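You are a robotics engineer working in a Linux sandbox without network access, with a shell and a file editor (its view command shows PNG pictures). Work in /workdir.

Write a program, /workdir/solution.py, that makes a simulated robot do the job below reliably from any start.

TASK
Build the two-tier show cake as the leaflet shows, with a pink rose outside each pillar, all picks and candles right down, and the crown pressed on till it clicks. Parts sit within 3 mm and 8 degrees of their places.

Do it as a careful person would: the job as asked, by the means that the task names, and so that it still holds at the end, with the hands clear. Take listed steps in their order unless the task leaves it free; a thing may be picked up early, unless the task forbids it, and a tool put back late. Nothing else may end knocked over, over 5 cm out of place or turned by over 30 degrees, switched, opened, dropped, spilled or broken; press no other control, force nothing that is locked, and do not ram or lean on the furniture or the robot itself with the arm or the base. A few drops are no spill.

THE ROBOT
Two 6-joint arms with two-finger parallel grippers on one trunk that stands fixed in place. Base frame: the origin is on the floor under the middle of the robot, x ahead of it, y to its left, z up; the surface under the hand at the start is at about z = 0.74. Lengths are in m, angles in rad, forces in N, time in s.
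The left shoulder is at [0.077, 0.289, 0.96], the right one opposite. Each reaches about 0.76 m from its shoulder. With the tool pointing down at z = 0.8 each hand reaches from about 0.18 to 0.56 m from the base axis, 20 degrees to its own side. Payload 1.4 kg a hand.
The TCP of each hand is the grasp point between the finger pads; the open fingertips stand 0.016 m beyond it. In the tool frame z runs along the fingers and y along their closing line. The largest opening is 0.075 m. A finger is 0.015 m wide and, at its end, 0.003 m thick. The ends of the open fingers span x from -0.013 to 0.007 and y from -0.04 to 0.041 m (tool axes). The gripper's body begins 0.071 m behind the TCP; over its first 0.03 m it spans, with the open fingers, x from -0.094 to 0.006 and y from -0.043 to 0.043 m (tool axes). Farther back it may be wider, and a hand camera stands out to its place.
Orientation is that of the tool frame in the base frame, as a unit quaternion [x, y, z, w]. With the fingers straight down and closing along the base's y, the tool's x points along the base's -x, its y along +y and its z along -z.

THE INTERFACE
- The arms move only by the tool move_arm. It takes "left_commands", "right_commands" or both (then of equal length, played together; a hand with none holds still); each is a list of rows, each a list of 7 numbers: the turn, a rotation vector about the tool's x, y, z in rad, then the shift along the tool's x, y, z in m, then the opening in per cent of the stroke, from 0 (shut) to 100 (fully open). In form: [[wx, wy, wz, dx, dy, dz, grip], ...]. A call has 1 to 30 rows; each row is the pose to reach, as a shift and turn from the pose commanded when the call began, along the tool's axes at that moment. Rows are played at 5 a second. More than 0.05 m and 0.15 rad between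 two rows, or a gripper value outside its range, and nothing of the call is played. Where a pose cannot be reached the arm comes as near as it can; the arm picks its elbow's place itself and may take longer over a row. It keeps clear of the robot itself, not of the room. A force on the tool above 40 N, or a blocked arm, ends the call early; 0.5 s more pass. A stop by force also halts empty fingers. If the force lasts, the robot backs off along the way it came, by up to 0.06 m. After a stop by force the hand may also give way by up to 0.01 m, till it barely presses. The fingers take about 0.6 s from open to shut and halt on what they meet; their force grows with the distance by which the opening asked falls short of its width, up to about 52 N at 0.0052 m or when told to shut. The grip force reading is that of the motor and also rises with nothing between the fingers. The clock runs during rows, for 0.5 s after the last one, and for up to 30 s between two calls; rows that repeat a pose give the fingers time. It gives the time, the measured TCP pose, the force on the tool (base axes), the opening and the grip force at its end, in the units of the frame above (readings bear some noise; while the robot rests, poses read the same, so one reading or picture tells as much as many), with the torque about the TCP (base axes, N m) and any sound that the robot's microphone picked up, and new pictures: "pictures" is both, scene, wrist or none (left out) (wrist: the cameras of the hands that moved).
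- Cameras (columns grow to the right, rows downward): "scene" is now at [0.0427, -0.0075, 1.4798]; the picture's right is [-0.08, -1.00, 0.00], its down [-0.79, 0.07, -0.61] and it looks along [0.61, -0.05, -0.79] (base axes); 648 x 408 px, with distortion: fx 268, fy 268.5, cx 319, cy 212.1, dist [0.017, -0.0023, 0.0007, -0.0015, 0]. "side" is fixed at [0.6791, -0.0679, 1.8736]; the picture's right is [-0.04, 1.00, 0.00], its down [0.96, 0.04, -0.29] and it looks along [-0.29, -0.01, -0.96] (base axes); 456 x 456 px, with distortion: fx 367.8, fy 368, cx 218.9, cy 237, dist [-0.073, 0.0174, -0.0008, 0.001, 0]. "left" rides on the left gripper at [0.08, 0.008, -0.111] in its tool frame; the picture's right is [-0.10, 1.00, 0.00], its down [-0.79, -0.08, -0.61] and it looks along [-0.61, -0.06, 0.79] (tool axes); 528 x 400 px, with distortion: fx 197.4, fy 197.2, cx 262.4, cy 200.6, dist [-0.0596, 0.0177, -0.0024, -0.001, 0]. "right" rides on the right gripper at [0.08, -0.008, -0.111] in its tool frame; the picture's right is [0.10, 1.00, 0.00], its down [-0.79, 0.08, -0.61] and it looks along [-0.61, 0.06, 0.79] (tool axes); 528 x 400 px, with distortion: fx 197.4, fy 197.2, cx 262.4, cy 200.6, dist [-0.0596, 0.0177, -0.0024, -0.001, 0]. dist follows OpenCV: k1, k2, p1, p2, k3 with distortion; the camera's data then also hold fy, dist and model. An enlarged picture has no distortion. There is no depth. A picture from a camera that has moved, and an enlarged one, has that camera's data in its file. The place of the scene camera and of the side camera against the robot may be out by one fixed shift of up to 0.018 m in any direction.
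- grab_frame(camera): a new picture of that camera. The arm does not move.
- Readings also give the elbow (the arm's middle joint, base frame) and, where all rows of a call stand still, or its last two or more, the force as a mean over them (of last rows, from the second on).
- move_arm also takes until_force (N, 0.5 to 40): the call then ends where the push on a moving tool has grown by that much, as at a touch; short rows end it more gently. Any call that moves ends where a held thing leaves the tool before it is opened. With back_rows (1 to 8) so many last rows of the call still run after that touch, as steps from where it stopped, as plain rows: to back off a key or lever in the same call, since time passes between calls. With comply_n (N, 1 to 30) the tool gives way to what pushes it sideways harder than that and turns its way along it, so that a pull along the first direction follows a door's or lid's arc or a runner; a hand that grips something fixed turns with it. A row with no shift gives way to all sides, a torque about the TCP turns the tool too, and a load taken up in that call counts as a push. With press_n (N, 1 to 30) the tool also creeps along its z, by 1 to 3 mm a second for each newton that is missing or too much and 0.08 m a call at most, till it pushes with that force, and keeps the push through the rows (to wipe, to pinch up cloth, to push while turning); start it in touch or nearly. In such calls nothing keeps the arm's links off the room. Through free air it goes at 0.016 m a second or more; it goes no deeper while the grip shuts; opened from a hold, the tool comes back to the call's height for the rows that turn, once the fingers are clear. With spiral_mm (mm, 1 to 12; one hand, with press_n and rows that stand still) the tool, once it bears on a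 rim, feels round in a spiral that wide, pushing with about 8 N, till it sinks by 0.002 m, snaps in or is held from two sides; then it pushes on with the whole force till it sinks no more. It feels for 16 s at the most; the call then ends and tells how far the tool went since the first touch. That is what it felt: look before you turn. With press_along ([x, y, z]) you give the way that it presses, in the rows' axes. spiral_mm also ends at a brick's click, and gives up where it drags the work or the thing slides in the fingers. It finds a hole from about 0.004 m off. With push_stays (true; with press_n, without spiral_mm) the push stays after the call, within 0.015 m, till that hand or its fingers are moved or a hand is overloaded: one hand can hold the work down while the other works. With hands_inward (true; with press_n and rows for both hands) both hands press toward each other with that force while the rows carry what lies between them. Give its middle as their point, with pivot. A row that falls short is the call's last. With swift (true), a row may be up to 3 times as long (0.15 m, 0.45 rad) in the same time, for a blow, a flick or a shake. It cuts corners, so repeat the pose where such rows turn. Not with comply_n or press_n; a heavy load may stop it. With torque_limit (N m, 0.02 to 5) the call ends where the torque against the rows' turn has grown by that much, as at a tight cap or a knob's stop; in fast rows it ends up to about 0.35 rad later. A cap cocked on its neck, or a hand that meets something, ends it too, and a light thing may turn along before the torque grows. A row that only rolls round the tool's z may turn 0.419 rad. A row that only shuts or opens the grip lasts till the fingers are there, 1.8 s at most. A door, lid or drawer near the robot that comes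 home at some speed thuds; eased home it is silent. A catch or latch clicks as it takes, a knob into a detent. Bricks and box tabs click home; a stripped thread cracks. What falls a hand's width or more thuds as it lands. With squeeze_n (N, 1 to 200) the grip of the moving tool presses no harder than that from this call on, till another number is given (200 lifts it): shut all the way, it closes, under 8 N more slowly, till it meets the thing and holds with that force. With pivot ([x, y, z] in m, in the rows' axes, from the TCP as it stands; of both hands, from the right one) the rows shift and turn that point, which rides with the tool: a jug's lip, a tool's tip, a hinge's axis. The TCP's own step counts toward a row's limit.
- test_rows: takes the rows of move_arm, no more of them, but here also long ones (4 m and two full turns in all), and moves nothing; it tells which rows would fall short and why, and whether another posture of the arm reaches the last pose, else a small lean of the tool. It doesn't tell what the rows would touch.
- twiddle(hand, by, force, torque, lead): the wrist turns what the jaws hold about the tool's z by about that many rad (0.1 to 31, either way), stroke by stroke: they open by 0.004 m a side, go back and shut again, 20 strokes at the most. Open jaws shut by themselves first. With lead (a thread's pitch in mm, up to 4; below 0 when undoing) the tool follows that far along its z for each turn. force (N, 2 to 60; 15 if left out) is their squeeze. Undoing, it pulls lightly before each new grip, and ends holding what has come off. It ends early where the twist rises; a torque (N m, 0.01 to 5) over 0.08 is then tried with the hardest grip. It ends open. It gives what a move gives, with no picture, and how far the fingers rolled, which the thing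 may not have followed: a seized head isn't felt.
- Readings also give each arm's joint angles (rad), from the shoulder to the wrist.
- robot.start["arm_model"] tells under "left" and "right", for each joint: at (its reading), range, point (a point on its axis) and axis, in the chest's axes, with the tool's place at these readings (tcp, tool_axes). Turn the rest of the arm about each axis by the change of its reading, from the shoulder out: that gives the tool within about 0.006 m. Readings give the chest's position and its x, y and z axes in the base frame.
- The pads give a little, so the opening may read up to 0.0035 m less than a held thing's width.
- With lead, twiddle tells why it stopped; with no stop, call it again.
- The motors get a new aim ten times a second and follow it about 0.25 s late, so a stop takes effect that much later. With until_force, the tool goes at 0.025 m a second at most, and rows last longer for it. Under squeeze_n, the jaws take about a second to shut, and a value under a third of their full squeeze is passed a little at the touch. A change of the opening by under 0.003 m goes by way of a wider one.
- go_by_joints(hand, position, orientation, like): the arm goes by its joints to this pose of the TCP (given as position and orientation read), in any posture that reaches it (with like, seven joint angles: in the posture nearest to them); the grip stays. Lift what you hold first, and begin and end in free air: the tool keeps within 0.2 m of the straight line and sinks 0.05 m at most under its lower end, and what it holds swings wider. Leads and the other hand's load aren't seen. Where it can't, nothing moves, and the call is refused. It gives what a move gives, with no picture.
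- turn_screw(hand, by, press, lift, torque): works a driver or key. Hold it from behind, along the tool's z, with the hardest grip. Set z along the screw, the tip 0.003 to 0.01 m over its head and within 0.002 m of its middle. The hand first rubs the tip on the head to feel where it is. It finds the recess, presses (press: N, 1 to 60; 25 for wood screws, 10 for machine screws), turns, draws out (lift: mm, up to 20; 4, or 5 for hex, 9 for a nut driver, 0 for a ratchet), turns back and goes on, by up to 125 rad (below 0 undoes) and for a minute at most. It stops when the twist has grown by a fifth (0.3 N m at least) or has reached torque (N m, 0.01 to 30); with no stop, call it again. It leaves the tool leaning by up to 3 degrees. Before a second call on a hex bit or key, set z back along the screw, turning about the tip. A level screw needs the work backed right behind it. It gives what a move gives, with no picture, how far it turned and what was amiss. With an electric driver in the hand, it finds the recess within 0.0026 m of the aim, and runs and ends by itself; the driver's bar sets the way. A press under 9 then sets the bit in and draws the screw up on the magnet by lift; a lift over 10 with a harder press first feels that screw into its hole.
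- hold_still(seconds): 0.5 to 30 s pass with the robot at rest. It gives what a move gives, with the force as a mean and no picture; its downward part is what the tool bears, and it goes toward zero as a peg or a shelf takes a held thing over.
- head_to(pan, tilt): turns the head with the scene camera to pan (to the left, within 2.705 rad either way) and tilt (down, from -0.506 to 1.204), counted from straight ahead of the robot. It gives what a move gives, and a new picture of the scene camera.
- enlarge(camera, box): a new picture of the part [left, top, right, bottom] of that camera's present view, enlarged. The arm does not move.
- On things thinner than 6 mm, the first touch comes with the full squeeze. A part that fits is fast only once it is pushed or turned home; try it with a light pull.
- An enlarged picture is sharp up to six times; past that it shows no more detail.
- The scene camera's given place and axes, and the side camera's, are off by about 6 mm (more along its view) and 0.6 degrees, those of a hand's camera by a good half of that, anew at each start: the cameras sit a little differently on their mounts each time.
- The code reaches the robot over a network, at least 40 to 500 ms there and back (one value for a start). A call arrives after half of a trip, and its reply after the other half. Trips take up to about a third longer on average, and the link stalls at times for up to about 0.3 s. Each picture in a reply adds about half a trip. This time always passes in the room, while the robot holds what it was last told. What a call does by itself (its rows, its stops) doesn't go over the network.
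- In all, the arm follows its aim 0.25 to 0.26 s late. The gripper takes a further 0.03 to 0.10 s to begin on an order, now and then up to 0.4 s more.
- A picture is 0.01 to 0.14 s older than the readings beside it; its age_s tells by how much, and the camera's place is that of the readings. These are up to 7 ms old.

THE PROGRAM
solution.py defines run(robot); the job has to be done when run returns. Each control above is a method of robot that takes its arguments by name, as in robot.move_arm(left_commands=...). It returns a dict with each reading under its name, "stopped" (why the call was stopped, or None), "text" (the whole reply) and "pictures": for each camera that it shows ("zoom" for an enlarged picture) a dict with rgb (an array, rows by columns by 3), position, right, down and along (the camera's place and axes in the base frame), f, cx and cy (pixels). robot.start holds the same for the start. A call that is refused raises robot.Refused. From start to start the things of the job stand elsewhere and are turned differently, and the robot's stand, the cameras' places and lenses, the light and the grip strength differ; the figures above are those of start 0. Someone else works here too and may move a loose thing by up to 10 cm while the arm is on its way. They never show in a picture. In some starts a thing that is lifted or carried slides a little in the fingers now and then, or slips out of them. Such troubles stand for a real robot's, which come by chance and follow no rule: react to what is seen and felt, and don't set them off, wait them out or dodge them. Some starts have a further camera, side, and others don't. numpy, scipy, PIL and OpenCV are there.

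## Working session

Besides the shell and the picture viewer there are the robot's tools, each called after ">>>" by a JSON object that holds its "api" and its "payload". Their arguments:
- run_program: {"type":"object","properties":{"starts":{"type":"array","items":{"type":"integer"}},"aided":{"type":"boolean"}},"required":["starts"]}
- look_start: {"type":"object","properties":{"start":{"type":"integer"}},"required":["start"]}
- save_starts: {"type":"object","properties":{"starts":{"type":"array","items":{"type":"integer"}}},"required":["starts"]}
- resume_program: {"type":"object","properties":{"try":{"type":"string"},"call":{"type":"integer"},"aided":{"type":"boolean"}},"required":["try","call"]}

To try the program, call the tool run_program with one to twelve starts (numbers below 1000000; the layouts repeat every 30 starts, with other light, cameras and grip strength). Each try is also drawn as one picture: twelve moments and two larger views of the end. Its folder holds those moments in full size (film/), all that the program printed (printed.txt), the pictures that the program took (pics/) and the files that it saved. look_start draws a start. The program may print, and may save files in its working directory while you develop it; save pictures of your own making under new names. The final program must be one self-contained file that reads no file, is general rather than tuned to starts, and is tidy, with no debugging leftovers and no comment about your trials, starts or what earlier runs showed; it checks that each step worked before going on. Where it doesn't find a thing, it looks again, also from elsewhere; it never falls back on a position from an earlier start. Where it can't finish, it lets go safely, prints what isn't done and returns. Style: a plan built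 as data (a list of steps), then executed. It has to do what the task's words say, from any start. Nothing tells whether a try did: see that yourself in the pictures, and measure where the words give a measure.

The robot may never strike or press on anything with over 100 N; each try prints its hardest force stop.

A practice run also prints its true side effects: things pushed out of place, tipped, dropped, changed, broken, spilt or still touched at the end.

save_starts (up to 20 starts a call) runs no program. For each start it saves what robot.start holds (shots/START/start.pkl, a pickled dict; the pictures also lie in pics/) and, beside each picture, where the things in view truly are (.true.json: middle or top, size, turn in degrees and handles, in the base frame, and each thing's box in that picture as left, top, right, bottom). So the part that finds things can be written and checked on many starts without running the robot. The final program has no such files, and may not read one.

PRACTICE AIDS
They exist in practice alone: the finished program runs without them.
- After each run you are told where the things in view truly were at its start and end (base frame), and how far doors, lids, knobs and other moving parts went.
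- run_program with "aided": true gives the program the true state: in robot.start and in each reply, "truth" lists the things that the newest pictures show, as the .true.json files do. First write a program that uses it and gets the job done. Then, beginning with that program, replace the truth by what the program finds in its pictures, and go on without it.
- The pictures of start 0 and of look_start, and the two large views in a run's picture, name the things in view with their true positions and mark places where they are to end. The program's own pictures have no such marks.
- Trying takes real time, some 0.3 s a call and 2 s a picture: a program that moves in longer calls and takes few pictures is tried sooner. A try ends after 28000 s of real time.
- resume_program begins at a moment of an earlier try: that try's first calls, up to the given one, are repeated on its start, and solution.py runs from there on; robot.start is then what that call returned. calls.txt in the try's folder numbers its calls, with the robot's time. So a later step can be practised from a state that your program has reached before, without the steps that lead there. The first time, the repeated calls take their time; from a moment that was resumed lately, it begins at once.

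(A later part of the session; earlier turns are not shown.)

```bash
cd /workdir; ls; wc -l src/*; ls runs; cat mk.sh res.sh
```

```text
dev
final.py
mk.sh
pics
res.sh
runs
shots
solution.py
src
start0
tmp
  236 src/a_base.py
  304 src/b_parts.py
  200 src/c_arm.py
  516 src/d_job.py
   76 src/z_hook.py
 1332 total
003_start0
004_start0
005_start0
005_start7
006_start0
007_start0
008_start0
009_start0
010_start0
011_start0
011_start13
012_start0
012_start13
013_start0
014_start0
015_start0
016_start0
016_start13
017_start0
017_start1
017_start13
#!/bin/bash
cd /workdir; cat src/a_base.py src/b_parts.py src/c_arm.py src/d_job.py > final.py; cat final.py src/z_hook.py $1 > solution.py; python3 -c "import ast;ast.parse(open('solution.py').read())"
#!/bin/bash
# res.sh RUN [N] [extra]: list checkpoints, or build a solution that resumes at checkpoint N
cd /workdir; python3 - "$@" <<'PY'
import sys,pickle,glob,base64,os
L=pickle.load(open(sorted(glob.glob('runs/%s*/log.pkl'%sys.argv[1]))[0],'rb')); S=[e for e in L if e['tag']=='state']
if len(sys.argv)<3: print([(e['step'],e['n']) for e in S])
else:
    e=[e for e in S if e['n']==int(sys.argv[2])][-1]
    open('tmp/state.py','w').write('_STATE=(%d,%d,%r)\n'%(e['step'],e['n'],base64.b64encode(e['state']))+(open(sys.argv[3]).read() if len(sys.argv)>3 else ''))
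    os.system('./mk.sh tmp/state.py')
PY
```

```bash
cd /workdir; cat src/a_base.py src/b_parts.py
```

```text
"""Builds the two-tier show cake: pillars, roses, upper tier, candles and crown.

Each arm is first calibrated on the holes of the lower tier. Every part is then
found with the hand's camera, measured again in the fingers over its place,
lowered and checked where it sits. Lengths are in metres, profiles in millimetres.
"""
from dataclasses import dataclass, field, replace
from itertools import islice

import cv2
import numpy as np
from scipy.optimize import least_squares
from scipy.spatial.transform import Rotation

UP = np.array([0.0, 0.0, 1.0])
TABLE = 0.74
RACK_FLOOR = TABLE + 0.008


class Trouble(Exception):
    """A step did not work."""


# ---------------------------------------------------------------- geometry

def spin(vector):
    return cv2.Rodrigues(np.asarray(vector, float).reshape(3, 1))[0]


def unspin(matrix):
    return Rotation.from_matrix(matrix).as_rotvec()


def unit(vector):
    return np.asarray(vector, float) / np.linalg.norm(vector)


def flat(vector):
    return np.asarray(vector) * [1, 1, 0]


def apart(a, b):
    """Distance as seen from above."""
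    return np.linalg.norm(flat(np.asarray(a) - b), axis=-1)


def heading(vector):
    return np.arctan2(vector[1], vector[0])


def wrap(angle, period=2 * np.pi):
    return (angle + period / 2) % period - period / 2


def ring(radius, count):
    angles = np.arange(count) * 2 * np.pi / count
    return radius * np.c_[np.cos(angles), np.sin(angles), 0 * angles]


def facing(yaw, lean):
    """Tool axes with the fingers down, then leaning by lean toward yaw."""
    return spin(UP * yaw) @ spin([0, np.pi - lean, 0])


def swing(start, end):
    """The shortest turn from one direction to another."""
    axis = np.cross(start, end)
    return spin(axis / (np.linalg.norm(axis) + 1e-12) * np.arctan2(np.linalg.norm(axis), start @ end))


@dataclass(frozen=True)
class Pose:
    p: np.ndarray
    R: np.ndarray = field(default_factory=lambda: np.eye(3))

    def __matmul__(self, other):
        if isinstance(other, Pose):
            return Pose(self.p + self.R @ other.p, self.R @ other.R)
        return self.p + np.asarray(other) @ self.R.T

    def __add__(self, shift):
        return Pose(self.p + shift, self.R)

    def inverse(self):
        return Pose(-self.p @ self.R, self.R.T)

    def turned(self, turn, about):
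        return Pose(about + turn @ (self.p - about), turn @ self.R)

    @property
    def axis(self):
        return self.R[:, 2]

    @property
    def tilt(self):
        return np.arccos(np.clip(self.R[2, 2], -1, 1))

    @property
    def yaw(self):
        return heading(self.R[:, 0])


def level(place, z, yaw):
    return Pose(flat(place) + UP * z, spin(UP * yaw))


class Chain:
    """An arm's six joints as the motors read them."""

    JOINTS = [0, 1, 3, 4, 5, 6]

    def __init__(self, start, hand):
        model, chest = start["arm_model"][hand], np.array(start["chest position"])
        self.rest, self.limits, points, axes = (
            np.array(model[key], float)[self.JOINTS] for key in ("at", "range", "point", "axis"))
        self.points = points + chest
        self.axes = axes / np.linalg.norm(axes, axis=1)[:, None]
        self.tool = Pose(model["tcp"] + chest, Rotation.from_matrix(np.array(model["tool_axes"]).T).as_matrix())

    def walk(self, q):
        turn, shift, axes, points = np.eye(3), np.zeros(3), [], []
        for axis, point, angle in zip(self.axes, self.points, q - self.rest):
            axes.append(turn @ axis)
            points.append(turn @ point + shift)
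            step = spin(axis * angle)
            shift, turn = shift + turn @ (point - step @ point), turn @ step
        return Pose(shift, turn) @ self.tool, np.array(axes), np.array(points)

    def pose(self, q):
        return self.walk(q)[0]

    def solve(self, goal, q, margin=0.02):
        """Joint angles near q that reach the goal, or None."""
        scale = np.array([1, 1, 1, 0.2, 0.2, 0.2])
        for _ in range(40):
            here, axes, points = self.walk(q)
            error = scale * np.r_[goal.p - here.p, unspin(goal.R @ here.R.T)]
            if np.linalg.norm(error) < 1e-5:
                return q
            J = scale[:, None] * np.vstack([np.cross(axes, here.p - points).T, axes.T])
            step = np.linalg.solve(J.T @ J + 1e-5 * np.eye(6), J.T @ error)
            step *= min(1, 0.4 / np.abs(step).max())
            q = np.clip(q + step, self.limits[:, 0] + margin, self.limits[:, 1] - margin)
        return None

    def load(self, q):
        """Rough torque of the arm's own weight on each joint."""
        tool, axes, at = self.walk(q)
        mass = np.array([0, 1.0, 0.9, 0.4, 0.4, 0.8])
        middle = np.array([at[0], (at[1] + at[2]) / 2, (at[2] + at[3]) / 2, at[4], at[5], tool @ [-0.044, 0, -0.09]])
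        return np.array([axes[j] @ np.cross(mass[j:] @ (middle[j:] - at[j]), -9.81 * UP) for j in range(6)])


# ---------------------------------------------------------------- pictures

HUES = {"pink": (318, 358, 0.3), "red": (335, 365, 0.6), "yellow": (41, 64, 0.5), "gold": (25, 60, 0.5),
        "blue": (182, 215, 0.35), "wood": (12, 38, 0.25)}


@dataclass(frozen=True)
class View:
    """A picture free of distortion, the camera's pose and the colour that white has in it."""
    rgb: np.ndarray
    f: float
    centre: np.ndarray
    camera: Pose
    white: np.ndarray

    @staticmethod
    def of(picture, white=np.ones(3)):
        axes = Rotation.from_matrix(np.array([picture[key] for key in ("right", "down", "along")]).T).as_matrix()
        return View(picture["rgb"], picture["f"], np.array([picture["cx"], picture["cy"]]),
                    Pose(np.array(picture["position"], float), axes), white)

    def project(self, points):
        local = (np.asarray(points) - self.camera.p) @ self.camera.R
        return local[..., :2] / np.maximum(local[..., 2:], 1e-3) * self.f + self.centre

    def on_level(self, pixels, z):
        plane = (np.asarray(pixels, float) - self.centre) / self.f
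        rays = np.concatenate([plane, np.ones(plane.shape[:-1] + (1,))], -1) @ self.camera.R.T
        return self.camera.p + rays * (z - self.camera.p[2]) / np.minimum(rays[..., 2:], -1e-3)

    def scale(self, point):
        """Pixels to the metre at a point."""
        return self.f / max((point - self.camera.p) @ self.camera.axis, 0.02)

    def shows(self, points, border=0):
        pixels = self.project(points)
        return ((pixels >= border) & (pixels < np.array(self.rgb.shape[1::-1]) - border)).all(-1)

    def sample(self, image, points):
        pixels = self.project(points).reshape(1, -1, 2).astype(np.float32)
        return cv2.remap(image, pixels, None, cv2.INTER_LINEAR)[0]

    def box(self, points, pad):
        pixels, size = self.project(points).reshape(-1, 2), np.array(self.rgb.shape[1::-1])
        low = np.clip(pixels.min(0) - pad, 0, size - 40)
        return [int(edge) for edge in (*low, *np.clip(pixels.max(0) + pad, low + 40, size))]

    def discs(self, pose, centres, radii):
        """Middles and areas, in the picture, of discs in the xy plane of a pose."""
        corners = self.project(pose @ (centres[:, None] + radii[:, None, None] * ring(1, 12)))
        after = np.roll(corners, -1, 1)
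        cross = corners[..., 0] * after[..., 1] - corners[..., 1] * after[..., 0]
        area = cross.sum(1) + 1e-9
        return ((corners + after) * cross[..., None]).sum(1) / (3 * area[:, None]), np.abs(area) / 1.91

    def colour(self, name):
        """Mask of the pixels of a colour."""
        balanced = cv2.GaussianBlur(self.rgb.astype(np.float32), (0, 0), 1.0) / self.white.astype(np.float32)
        hue, saturation, value = cv2.split(cv2.cvtColor(balanced + 2, cv2.COLOR_RGB2HSV))
        if name == "white":
            return ((saturation < 0.25) & (value > 55)).astype(np.uint8)
        low, high, least = HUES[name]
        return (((hue - low) % 360 < high - low) & (saturation > least) & (value > 14)).astype(np.uint8)

    def dark_spots(self):
        """Column, row and area of each dark ellipse on a light ground."""
        grey = cv2.GaussianBlur(self.rgb.astype(np.float32).mean(2), (0, 0), 0.6)
        ground = cv2.morphologyEx(cv2.GaussianBlur(grey, (0, 0), 1), cv2.MORPH_CLOSE, np.ones((61, 61), np.uint8))
        spots = []
        for pixels in blobs((grey < 0.68 * ground) & (ground > 50), least=8):
            ellipse = 4 * np.pi * np.sqrt(np.linalg.det(np.cov(pixels.T) + np.eye(2) / 12))
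            if abs(len(pixels) / ellipse - 1) < 0.03 + 1 / len(pixels):
                spots.append([*pixels.mean(0), len(pixels)])
        return np.array(spots).reshape(-1, 3)


def blobs(mask, least):
    """The pixels of each patch of a mask that has at least so many."""
    count, labels, stats, _ = cv2.connectedComponentsWithStats(mask.astype(np.uint8))
    for label in range(1, count):
        x, y, width, height, area = stats[label]
        if area >= least:
            yield np.argwhere(labels[y:y + height, x:x + width] == label)[:, ::-1] + [x, y]


# ---------------------------------------------------------------- the parts

@dataclass(frozen=True)
class Part:
    """A turned part. Its origin is its foot; heights count from there."""
    name: str
    profile: tuple          # (height, radius) in mm
    head: tuple = ()        # the rough profile of a top that is told by its colour alone
    colour: str = "white"
    pick: float = 0.0       # length that goes into a hole
    hold: float = 0.0       # height at which the fingers take it
    width: float = 0.0      # its width there
    smooth: float = 1.0     # height up to which the profile is exact
    squeeze: float = 20.0
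    stored: float = RACK_FLOOR

    @property
    def length(self):
        return max(height for height, _ in self.profile + self.head) / 1000

    @property
    def radius(self):
        return max(radius for _, radius in self.profile + self.head) / 1000

    def hull(self, low=0.0):
        """Points round what there is of it above a height."""
        return np.vstack([ring(radius / 1000, 12) + UP * max(height / 1000, low)
                          for height, radius in self.profile + self.head])


PILLAR = Part("pillar", ((0, 0), (0, 0.8), (10, 5.3), (28, 5.3), (28, 11), (32, 11), (34, 8.5), (60, 8), (63, 11),
                         (74, 11), (74, 0)), pick=0.028, hold=0.066, width=0.022)
PINK = Part("pink rose", ((0, 0), (0, 0.8), (9, 4), (28, 4), (28, 10), (30, 14), (31, 14), (31, 0)),
            ((31, 0), (31, 10.5), (36, 13.5), (42, 16.5), (44, 16), (48, 12), (51, 5), (51, 0)),
            "pink", pick=0.028, hold=0.044, width=0.03, smooth=0.0275)
YELLOW = replace(PINK, name="yellow rose", colour="yellow")
CANDLE = Part("candle", ((0, 0), (0, 0.7), (7, 3), (18, 3), (18, 7.8), (22, 7.8), (22, 5.5), (57.5, 5.5), (61, 1),
                         (61, 0)), colour="blue", pick=0.018, hold=0.048, width=0.011)
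CROWN = Part("crown", ((0, 0), (0, 15), (2.5, 15), (2.5, 13.5), (18, 14), (18, 0)),
             ((18, 0), (18, 12), (24, 11), (27, 6), (27, 0)), "red", hold=0.017, width=0.028, smooth=0.017,
             squeeze=200, stored=RACK_FLOOR + 0.018)
POST = Part("post", ((0, 0), (0, 7.5), (49, 7.5), (49, 4), (56.5, 4), (58, 2.8), (58, 0)), colour="gold", hold=0.03,
            width=0.015, squeeze=200, stored=RACK_FLOOR + 0.054)
PLATE = Part("plate", ((0, 0), (0, 66), (3, 66), (3, 57), (40, 57), (46, 54), (46, 0)))
STUD = 0.009                                        # length of the post's top that goes into the crown
PEGS = ring(0.042, 6) @ spin(UP * np.pi / 6).T      # between the candle holes; every second one is there
PEG = 0.008                                         # length of a peg under the plate


class Tier:
    """A tier's pose (the middle of its top), its holes and the parts that stand in them."""

    def __init__(self, name, holes, radii, period, radius, level):
        self.name, self.holes, self.radii, self.period = name, holes, np.array(radii), period
        self.radius, self.level = radius, level
        self.pose = None
        self.parts = {}

    @property
    def empty(self):
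        return [hole for hole in range(len(self.holes)) if hole not in self.parts]

    def seat(self, hole, part):
        """Where the foot of a part is when it is right down in a hole."""
        return self.pose @ (self.holes[hole] - UP * part.pick)

    def around(self):
        return np.vstack([self.pose @ ring(self.radius, 12), self.pose.p + UP * 0.05])


# ---------------------------------------------------------------- finding things

def outline(profile, eye):
    """Points and steps along the outline of a turned shape, in its own frame, as seen from eye."""
    height, radius = np.array(profile, float).T / 1000
    run = np.r_[0, np.cumsum(np.hypot(np.diff(height), np.diff(radius)))]
    at = np.unique(np.r_[run, np.arange(0, run[-1], 0.001)].round(5))
    mesh = np.interp(at, run, radius)[:, None, None] * ring(1, 48) + np.interp(at, run, height)[:, None, None] * UP
    beside = np.roll(mesh, -1, 1)
    front = (np.cross(beside[1:] - mesh[:-1], mesh[1:] - beside[:-1]) * (eye - mesh[:-1])).sum(2) > 0
    level, upright = front[1:] != front[:-1], front != np.roll(front, 1, 1)
    start = np.vstack([mesh[1:-1][level], mesh[:-1][upright]])
    end = np.vstack([beside[1:-1][level], mesh[1:][upright]])
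    middle = (start + end) / 2
    sight = middle + np.linspace(0.002, 0.03, 15)[:, None, None] * unit(eye)
    seen = (apart(sight, 0) > np.interp(sight[..., 2], height, radius, left=0, right=0) - 0.0003).all(0)
    return middle[seen], (end - start)[seen]


def edge_field(image, blur):
    """Direction and clearness of the edges in an image, with faint ones raised to the level of strong ones."""
    image = cv2.GaussianBlur(image, (0, 0), blur)
    gx, gy = (np.atleast_3d(cv2.Sobel(image, -1, *way, scale=0.31 * np.hypot(blur, 1))) for way in ((1, 0), (0, 1)))
    xx, yy, xy = (gx * gx).mean(2), (gy * gy).mean(2), (gx * gy).mean(2)
    peak = cv2.dilate(xx + yy, np.ones((2 * int(2 * blur) + 3,) * 2, np.uint8))
    return np.dstack([xx - yy, 2 * xy, xx + yy]) / (peak + 0.04 ** 2)[..., None]


class Outline:
    """The outline that a part at a pose has in a view, and how well edges of the picture bear it out."""

    def __init__(self, view, part, pose, low):
        eye = pose.inverse() @ view.camera.p
        points, steps = outline(part.profile, eye)
        keep = (points[:, 2] > low) & (points[:, 2] < part.smooth)
        points, steps = points[keep], steps[keep]
        if part.head:
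            points, steps = map(np.vstack, zip((points, steps), outline(part.head, eye)))
        self.points, self.ragged = points, np.arange(len(points)) >= keep.sum()
        along = view.project(pose @ (points + steps)) - view.project(pose @ points)
        length = np.linalg.norm(along, axis=1) + 1e-9
        self.across = along[:, ::-1] * [1, -1] / length[:, None]
        self.share = length * np.where(self.ragged, 0.3, 1)
        self.share /= self.share.sum()

    def match(self, fields, pixels):
        """For each row of pixels, one for each point: from 0 (no edge along the outline) to 1."""
        edges = np.zeros(pixels.shape[:2] + (3,), np.float32)
        for image, chosen in zip(fields, (~self.ragged, self.ragged)):
            if chosen.any():
                edges[:, chosen] = cv2.remap(image, pixels[:, chosen].astype(np.float32), None, cv2.INTER_LINEAR)
        angle = 2 * np.arctan2(self.across[:, 1], self.across[:, 0])
        return np.maximum(2 * (edges[..., 0] * np.cos(angle) + edges[..., 1] * np.sin(angle)) - edges[..., 2], 0)


class Fit:
    """Finds the pose near a guess at which a part's outline lies on edges, and the share of it that does.

    spread is how far the guess may be out: shifts along its three axes, then tilts about
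    the first two through the place where the part is held. The part is hidden below low.
    """

    def __init__(self, view, part, guess, spread, low=-1.0):
        self.view, self.part, self.guess, self.low = view, part, guess, low
        self.spread, self.pivot, self.scale = np.array(spread, float), UP * part.hold, view.scale(guess.p)
        starts, fine = self.search(self.fields(max(0.0006, self.spread[:3].max() / 7))), self.fields(0.00012)
        results = [self.snap(fine, self.snap(fine, x, 0.0012)[0], 0.0006) for x in starts]
        x, _ = max(results, key=lambda result: result[1] - 0.004 * result[0] @ result[0])
        x, self.share = self.snap(fine, x, 0.0005)
        self.pose = self.placed(x)

    def fields(self, blur):
        light = np.log(self.view.rgb.astype(np.float32) + 12)
        paint = cv2.morphologyEx(self.view.colour(self.part.colour), cv2.MORPH_CLOSE, np.ones((5, 5), np.uint8))
        return (edge_field(light, max(1.0, blur * self.scale)),
                edge_field(paint.astype(np.float32), max(1.0, max(blur, 0.0008) * self.scale)))

    def placed(self, x):
        turn = spin([*x[3:] * self.spread[3:], 0])
        return self.guess @ Pose(x[:3] * self.spread[:3] + self.pivot - turn @ self.pivot, turn)

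    def pixels(self, xs, points):
        turns = Rotation.from_rotvec(np.c_[xs[:, 3:] * self.spread[3:], np.zeros(len(xs))]).as_matrix()
        moved = (points - self.pivot) @ turns.transpose(0, 2, 1) + self.pivot + xs[:, None, :3] * self.spread[:3]
        return self.view.project(self.guess @ moved)

    def search(self, fields):
        """A few distinct starting points, by trying many at random."""
        random, line = np.random.default_rng(0), Outline(self.view, self.part, self.guess, self.low)
        xs = random.normal(0, 1.3, (4000, 5))
        for step in (0.3, 0.15, 0.08, 0.04):
            score = line.match(fields, self.pixels(xs, line.points)) @ line.share - 0.003 * (xs ** 2).sum(1)
            order = np.argsort(-score)[:400]
            marks, starts = self.pixels(xs[order], line.points[::10]) / self.scale, [0]
            for k in range(1, len(order)):
                if len(starts) < 4 and np.abs(marks[starts] - marks[k]).max((1, 2)).min() > 0.0015:
                    starts.append(k)
            best = xs[order[starts]]
            xs = np.vstack([best, np.repeat(best, 150, 0) + random.normal(0, step, (150 * len(best), 5))])
        return best

    def snap(self, fields, x, reach):
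        """Draws the outline to the nearest edges within reach."""
        line = Outline(self.view, self.part, self.placed(x), self.low)
        start, way = self.pixels(x[None], line.points)[0], np.linspace(-1, 1, 31)[:, None]
        steps = way * np.where(line.ragged, 0.0025, reach) * self.scale
        match = line.match(fields, start + steps[..., None] * line.across)
        peak = (match * (1 - 0.3 * way ** 2)).argmax(0).clip(1, 29)
        before, top, after = (match[peak + k, np.arange(len(peak))] for k in (-1, 0, 1))
        found = (peak - 15 + np.clip((after - before) / (4 * top - 2 * before - 2 * after + 1e-6), -1, 1)) * steps[16]
        noise = np.where(line.ragged, 0.0006 * self.scale, max(0.00013 * self.scale, 0.5))

        def misses(y):
            return (((self.pixels(y[None], line.points)[0] - start) * line.across).sum(1) - found) / noise

        def cost(y):
            return np.r_[np.sqrt(20 * line.share * top) * np.arctan(misses(y) / 2) * 2, y]

        x = least_squares(cost, x, method="lm", ftol=1e-4).x
        return x, line.share @ (np.minimum(top * 2, 1) * np.exp(-(misses(x) / 2.5) ** 2))


def fit_holes(view, tier, guess, spread):
    """The pose near guess that puts a tier's empty holes on dark spots, and the holes that it does.

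    spread is how far the guess may be out: three shifts, then three turns about its middle.
    """
    spots, holes, spread = view.dark_spots(), np.array(tier.empty), np.array(spread, float)
    x, seen = np.zeros(6), []

    def placed(y):
        return Pose(guess.p + y[:3] * spread[:3], spin(y[3:] * spread[3:]) @ guess.R)

    for reach in (0.012, 0.007, 0.004, 0.002) if len(spots) and len(holes) else ():
        middles, areas = view.discs(placed(x), tier.holes[holes], tier.radii[holes])
        gaps = np.linalg.norm(middles[:, None] - spots[:, :2], axis=2)
        gaps[np.abs(np.log(areas[:, None] / spots[:, 2])) > 0.7] = np.inf
        paired = gaps.min(1) < reach * view.scale(guess.p)
        seen, targets = holes[paired], spots[gaps.argmin(1)[paired], :2]
        if not len(seen):
            break
        x = least_squares(lambda y: np.r_[(view.discs(placed(y), tier.holes[seen], tier.radii[seen])[0]
                                           - targets).ravel() / 0.2, y], x, method="lm").x
    return placed(x), [int(hole) for hole in seen]


def spot_parts(view, part, foot):
    """Rough places of all that looks like this part standing with its foot at a height."""
    mask, shape = view.colour(part.colour), part.hull(part.pick)
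    if part.colour == "white":
        racks = np.zeros_like(mask)
        for pixels in blobs(view.colour("wood"), least=mask.size / 100):
            cv2.fillConvexPoly(racks, cv2.convexHull(pixels.astype(np.int32)), 1)
        mask &= cv2.erode(racks, np.ones((5, 5), np.uint8))
    mask = cv2.morphologyEx(cv2.morphologyEx(mask, cv2.MORPH_CLOSE, np.ones((3, 3), np.uint8)),
                            cv2.MORPH_OPEN, np.ones((3, 3), np.uint8))
    places = []
    for pixels in blobs(mask, least=25):
        place = view.on_level(pixels.mean(0), foot + part.hold) - UP * part.hold
        share = len(pixels) / cv2.contourArea(cv2.convexHull(view.project(place + shape).astype(np.float32)))
        if part.colour == "white":
            ground = view.on_level(pixels, foot + part.pick)
            nearest = ground[apart(ground, view.camera.p).argmin()]
            place = nearest + part.radius * unit(flat(nearest - view.camera.p)) - UP * part.pick
        if 0.25 < share < 1.3 and view.shows(place + shape).all():
            places.append(place)
    return places


def match_pattern(view, tier):
    """Poses of a level tier that explain most dark spots and coloured parts, anywhere in the view."""
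    spots = view.dark_spots()
    marks = view.on_level(spots[:, :2], tier.level)
    _, areas = view.discs(Pose(np.zeros(3)), marks, np.full(len(marks), tier.radii.mean()))
    found = [(mark, None) for mark in marks[np.abs(np.log(spots[:, 2] / areas)) < 0.9]]
    for part in set(tier.parts.values()) - {PILLAR}:
        found += [(place, part) for place in spot_parts(view, part, tier.level - part.pick)]
    if len(found) < 3:
        return []
    seen, model = np.array([place[:2] for place, _ in found]) @ [1, 1j], tier.holes[:, :2] @ [1, 1j]
    alike = np.array([[tier.parts.get(hole) == part for _, part in found] for hole in range(len(model))])
    hole, mark = np.nonzero(alike)
    one, other = np.triu_indices(len(hole), 1)
    span = model[hole[one]] - model[hole[other]]
    turn = (seen[mark[one]] - seen[mark[other]]) / (span + 1e-9)
    usable = (np.abs(span) > 0.035) & (np.abs(np.abs(turn) - 1) < 0.15)
    turn = turn[usable]
    centre = seen[mark[one[usable]]] - turn * model[hole[one[usable]]]
    gaps = np.where(alike, np.abs((centre[:, None] + turn[:, None] * model)[..., None] - seen), 1).min(2)
    score = np.exp(-(gaps / 0.006) ** 2).sum(1)
    poses = []
    for k in np.argsort(-score):
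        if score[k] < max(2.7, 0.4 * len(model), score.max() - 0.8):
            break
        yaw = np.angle(turn[k])
        if all(abs(wrap(yaw - pose.yaw)) > 0.2 for pose in poses):
            poses.append(Pose(np.array([centre[k].real, centre[k].imag, tier.level]), spin(UP * yaw)))
    return poses


def evidence(view, tier, pose, seen):
    """The share of a tier's holes and coloured parts, of those in view, that show where a pose has them."""
    masks = {part: view.colour(part.colour) for part in set(tier.parts.values()) - {PILLAR}}
    marks = [hole in seen for hole in tier.empty if view.shows(pose @ tier.holes[hole], 6)]
    for hole, part in tier.parts.items():
        head = pose @ (tier.holes[hole] + UP * (part.hold - part.pick))
        if part in masks and view.shows(head, 6):
            marks.append(view.sample(masks[part], head + ring(0.003, 8)).mean() > 0.5)
    return sum(marks) / max(len(marks), 4)


def locate_tier(view, tier):
    """The pose of a tier that stands anywhere in a view, or None."""
    best, most = None, 0.0
    for pose in match_pattern(view, tier):
        pose, seen = fit_holes(view, tier, pose, [0.01, 0.01, 0.001, 0.01, 0.01, 0.1])
        pose, score = level(pose.p, tier.level, pose.yaw), evidence(view, tier, pose, seen)
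        if score < 0.65:
            continue
        for hole in (hole for hole, part in tier.parts.items() if part is PILLAR):
            guess = Pose(pose @ (tier.holes[hole] - UP * PILLAR.pick))
            score += Fit(view, PILLAR, guess, [0.002, 0.002, 0.001, 0.005, 0.005], PILLAR.pick).share
        score += 0.02 * (1 + np.cos(pose.yaw - tier.pose.yaw)) if tier.pose else 0
        if score > most:
            best, most = pose, score
    return best


def whiteness(view, tier, pose=None):
    """The colour that a tier's white top has in a view."""
    colour = np.median(view.sample(view.rgb, (pose or tier.pose) @ ring(tier.radius * 0.55, 40)), 0) + 1.0
    return colour / colour.mean()
```

```bash
cd /workdir; cat src/c_arm.py
```

```text
# ---------------------------------------------------------------- the arms

STROKE = 0.075
GRIP = np.array([0.0, 0.0, 0.006])          # where a part's axis crosses the pads, in the tool's frame
FINGERTIP = np.array([0.005, 0.0012, 0.016])
FINGER = ((0.016, -0.009, 0.002), (0.0, -0.012, 0.004), (-0.015, -0.022, 0.007), (-0.029, -0.036, 0.013),
          (-0.045, -0.055, 0.02), (-0.06, -0.075, 0.027))   # z, the back edge's x, thickness


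class Stopped(Trouble):
    """A move was cut short."""


class Arm:
    """One arm, moved and read in true poses: its joints' offsets and sag are found by calibration."""

    def __init__(self, robot, hand):
        self.robot, self.hand, self.side = robot, hand, 1 if hand == "left" else -1
        self.chain = Chain(robot.start, hand)
        self.base = self.chain.points[0]
        self.flaws = np.zeros(13)       # six joint offsets, four joints' give, the camera's turn
        self.heard = ""
        self.read(robot.start)
        self.aim, self.opening = self.q, self.width
        self.lens = View.of(robot.start["pictures"][hand])
        self.mount = self.chain.pose(self.q).inverse() @ self.lens.camera
        self.lens_shift = np.zeros(3)

    def read(self, reply):
        """The joint angles are refined by the tool's pose, which is read more finely."""
        angles, position, orientation, self.width = (
            reply[self.hand + key] for key in ("_joint angles", "_position", "_orientation", "_gripper_width"))
        coarse = np.array(angles)[Chain.JOINTS]
        fine = self.chain.solve(Pose(np.array(position), Rotation.from_quat(orientation).as_matrix()), coarse, -0.05)
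        self.q = coarse if fine is None else fine

    def bend(self, q, flaws):
        return flaws[:6] + np.r_[0, flaws[6:10], 0] * self.chain.load(q)

    def true(self, q, flaws=None):
        return self.chain.pose(q + self.bend(q, self.flaws if flaws is None else flaws))

    def eye(self, flaws=None):
        """The camera's pose in the tool's frame."""
        flaws = self.flaws if flaws is None else flaws
        return Pose(self.mount.p + self.lens_shift, spin(flaws[10:]) @ self.mount.R)

    @property
    def tool(self):
        return self.true(self.q)

    @property
    def goal(self):
        return self.true(self.aim)

    def azimuth(self, point):
        return heading(point - self.base)

    def outward(self, point):
        return unit(flat(point - self.base))

    def joints(self, pose, near=None):
        q = self.chain.solve(pose, self.aim if near is None else near)
        if q is None:
            raise Trouble("a place is out of reach")
        return q - self.bend(q - self.bend(q, self.flaws), self.flaws)

    def reaches(self, pose, spare=0.006):
        return self.chain.solve(pose + spare * self.outward(pose.p), self.aim, margin=0.08) is not None

    def allows(self, *poses):
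        """Whether the robot itself finds these poses in reach and clear of its body."""
        text = self.robot.test_rows(**{self.hand + "_commands": self.rows([self.joints(pose) for pose in poses])})["text"]
        return "fall short" not in text

    def above(self, pose, height):
        """The pose raised to a height, and drawn in as far as that needs."""
        raised = pose + UP * max(0, height - pose.p[2])
        for inward in np.arange(0, 0.15, 0.004):
            if self.reaches(raised + -inward * self.outward(pose.p)):
                return raised + -inward * self.outward(pose.p)
        raise Trouble("a place is out of reach")

    def shape(self, opening):
        """Points on the fingers and the camera, in the tool's frame."""
        fingers = [[x, side * (opening / 2 + out), z] for z, back, thick in FINGER for side in (-1, 1)
                   for x in np.linspace(back, 0.006, 4) for out in (0, thick)]
        cube = [[x, y, z] for x in (-0.014, 0, 0.014) for y in (-0.014, 0, 0.014) for z in (-0.026, -0.013, 0)]
        return np.vstack([fingers, self.eye() @ cube])

    def rows(self, path):
        start, grip = self.chain.pose(self.aim).inverse(), float(np.clip(100 * self.opening / STROKE, 0, 100))
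        poses = [start @ self.chain.pose(q) for q in path]
        return [[*map(float, unspin(pose.R)), *map(float, pose.p), grip] for pose in poses]

    def play(self, path, **options):
        for first in range(0, len(path), 30):
            part = path[first:first + 30]
            reply = self.robot.move_arm(**{self.hand + "_commands": self.rows(part)}, **options)
            self.read(reply)
            self.aim, self.heard = part[-1], self.heard + reply["text"]
            if reply["stopped"] or "out of reach" in reply["text"]:
                self.aim = self.q
                raise Stopped(reply["stopped"] or "a place is out of reach")

    def line(self, start, pose, step):
        """Joint angles along the straight way from start to a true pose."""
        end = self.joints(pose, start)
        first, last, path = self.chain.pose(start), self.chain.pose(end), [start]
        turn = unspin(last.R @ first.R.T)
        count = int(max(np.linalg.norm(last.p - first.p) / step, np.linalg.norm(turn) / 0.1)) + 1
        for share in np.arange(1, count) / count:
            q = self.chain.solve(Pose(first.p + share * (last.p - first.p), spin(share * turn) @ first.R), path[-1])
            path.append(start + share * (end - start) if q is None else q)
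        return path[1:] + [end]

    def sweep(self, start, pose):
        """Joint angles along the way on which all joints turn evenly."""
        end = self.joints(pose, start)
        first, last = self.chain.pose(start), self.chain.pose(end)
        count = int(max(np.linalg.norm(last.p - first.p) / 0.028, np.abs(end - start).max() / 0.09,
                        np.linalg.norm(unspin(last.R @ first.R.T)) / 0.09)) + 1
        return [start + (end - start) * share for share in np.arange(1, count + 1) / count]

    def go(self, *poses, step=0.02, **options):
        """Goes straight through the poses and comes to rest."""
        path = [self.aim]
        for pose in poses:
            path += self.line(path[-1], pose, step)
        self.play(path[1:] + path[-1:], **options)

    def travel(self, pose, height):
        """Goes to a pose by way of a height."""
        path = self.line(self.aim, self.above(self.goal, height), 0.025)
        path += self.sweep(path[-1], self.above(pose, height))
        path += self.line(path[-1], pose, 0.012)
        self.play(path + path[-1:] * 2)

    def steer(self, pose, hop=False, step=0.008):
        """Brings the tool to a pose nearby, allowing for how far it trails its command.

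        The hop makes it arrive from above, so that the joints' friction is as it was.
        """
        tool, goal = self.tool, self.goal
        target = Pose(goal.p + pose.p - tool.p, pose.R @ tool.R.T @ goal.R)
        self.go(*[self.above(target, target.p[2] + 0.018)] * (2 if hop else 0), target, step=step)

    def set_fingers(self, opening, **options):
        self.opening = opening
        self.play([self.aim] * 4, **options)

    def look(self, points=None, pad=8, box=None):
        """An enlarged picture of these points."""
        box = box or replace(self.lens, camera=self.tool @ self.eye()).box(points, pad)
        view = View.of(self.robot.enlarge(camera=self.hand, box=box)["pictures"]["zoom"], self.lens.white)
        return replace(view, camera=self.tool @ self.eye())

    def find_fingertips(self):
        """Finds where the camera sits against the open fingers, seen over something white."""
        tips = np.array([FINGERTIP * [1, side, 1] + [0, side * self.width / 2, 0] for side in (-1, 1)])
        view = self.look(self.tool @ tips, pad=22)
        grey = cv2.GaussianBlur(view.rgb.astype(np.float32).mean(2), (0, 0), 0.7)
        scale, found = view.scale(self.tool @ tips[0]), []
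        for pixels in blobs(grey < np.percentile(grey, [2, 60]).mean(), least=1000):
            top = pixels[:, 1].min()
            if top > 0 and pixels[:, 1].max() == len(grey) - 1:
                found.append([pixels[pixels[:, 1] < top + 0.0012 * scale, 0].mean(), top - 0.5])
        if len(found) != 2:
            return False
        fit = least_squares(lambda shift: (replace(view, camera=self.eye() + shift).project(tips) - sorted(found)).ravel(),
                            np.zeros(3))
        if np.linalg.norm(fit.x) > 0.015 or np.abs(fit.fun).max() > 0.001 * scale:
            return False
        self.lens_shift = self.lens_shift + fit.x
        return True

    def calibrate(self, sightings, guess):
        """Fits the flaws to sightings (joint angles, a level tier's pose in the camera's frame) of one tier.

        Returns the tier's pose and each sighting's misfit, in units of what is to be expected.
        """
        spread = np.r_[[0.02] * 6, [0.001] * 4, [0.005] * 3, 0.012, 0.012, 0.1, [0.002] * len(sightings)]
        usual = np.r_[[0] * 6, [0.0012] * 3, [0] * (len(spread) - 9)]

        def tier(x):
            return Pose(guess.p + [x[13], x[14], 0], spin(UP * x[15]) @ guess.R)

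        def misfit(y):
            x, errors = usual + y * spread, []
            for (q, seen), play in zip(sightings, x[16:]):
                pose = self.true(q + np.eye(6)[0] * play, x[:13]) @ self.eye(x[:13]) @ seen
                errors += [(pose.p - tier(x).p) / 0.0004, unspin(pose.R @ tier(x).R.T) / 0.0015]
            return np.r_[np.ravel(errors), y]

        fit = least_squares(misfit, np.zeros(len(spread)), method="lm", ftol=1e-4)
        x = usual + fit.x * spread
        self.flaws = x[:13]
        return tier(x), np.sqrt((fit.fun[:6 * len(sightings)].reshape(-1, 6) ** 2).mean(1))
```

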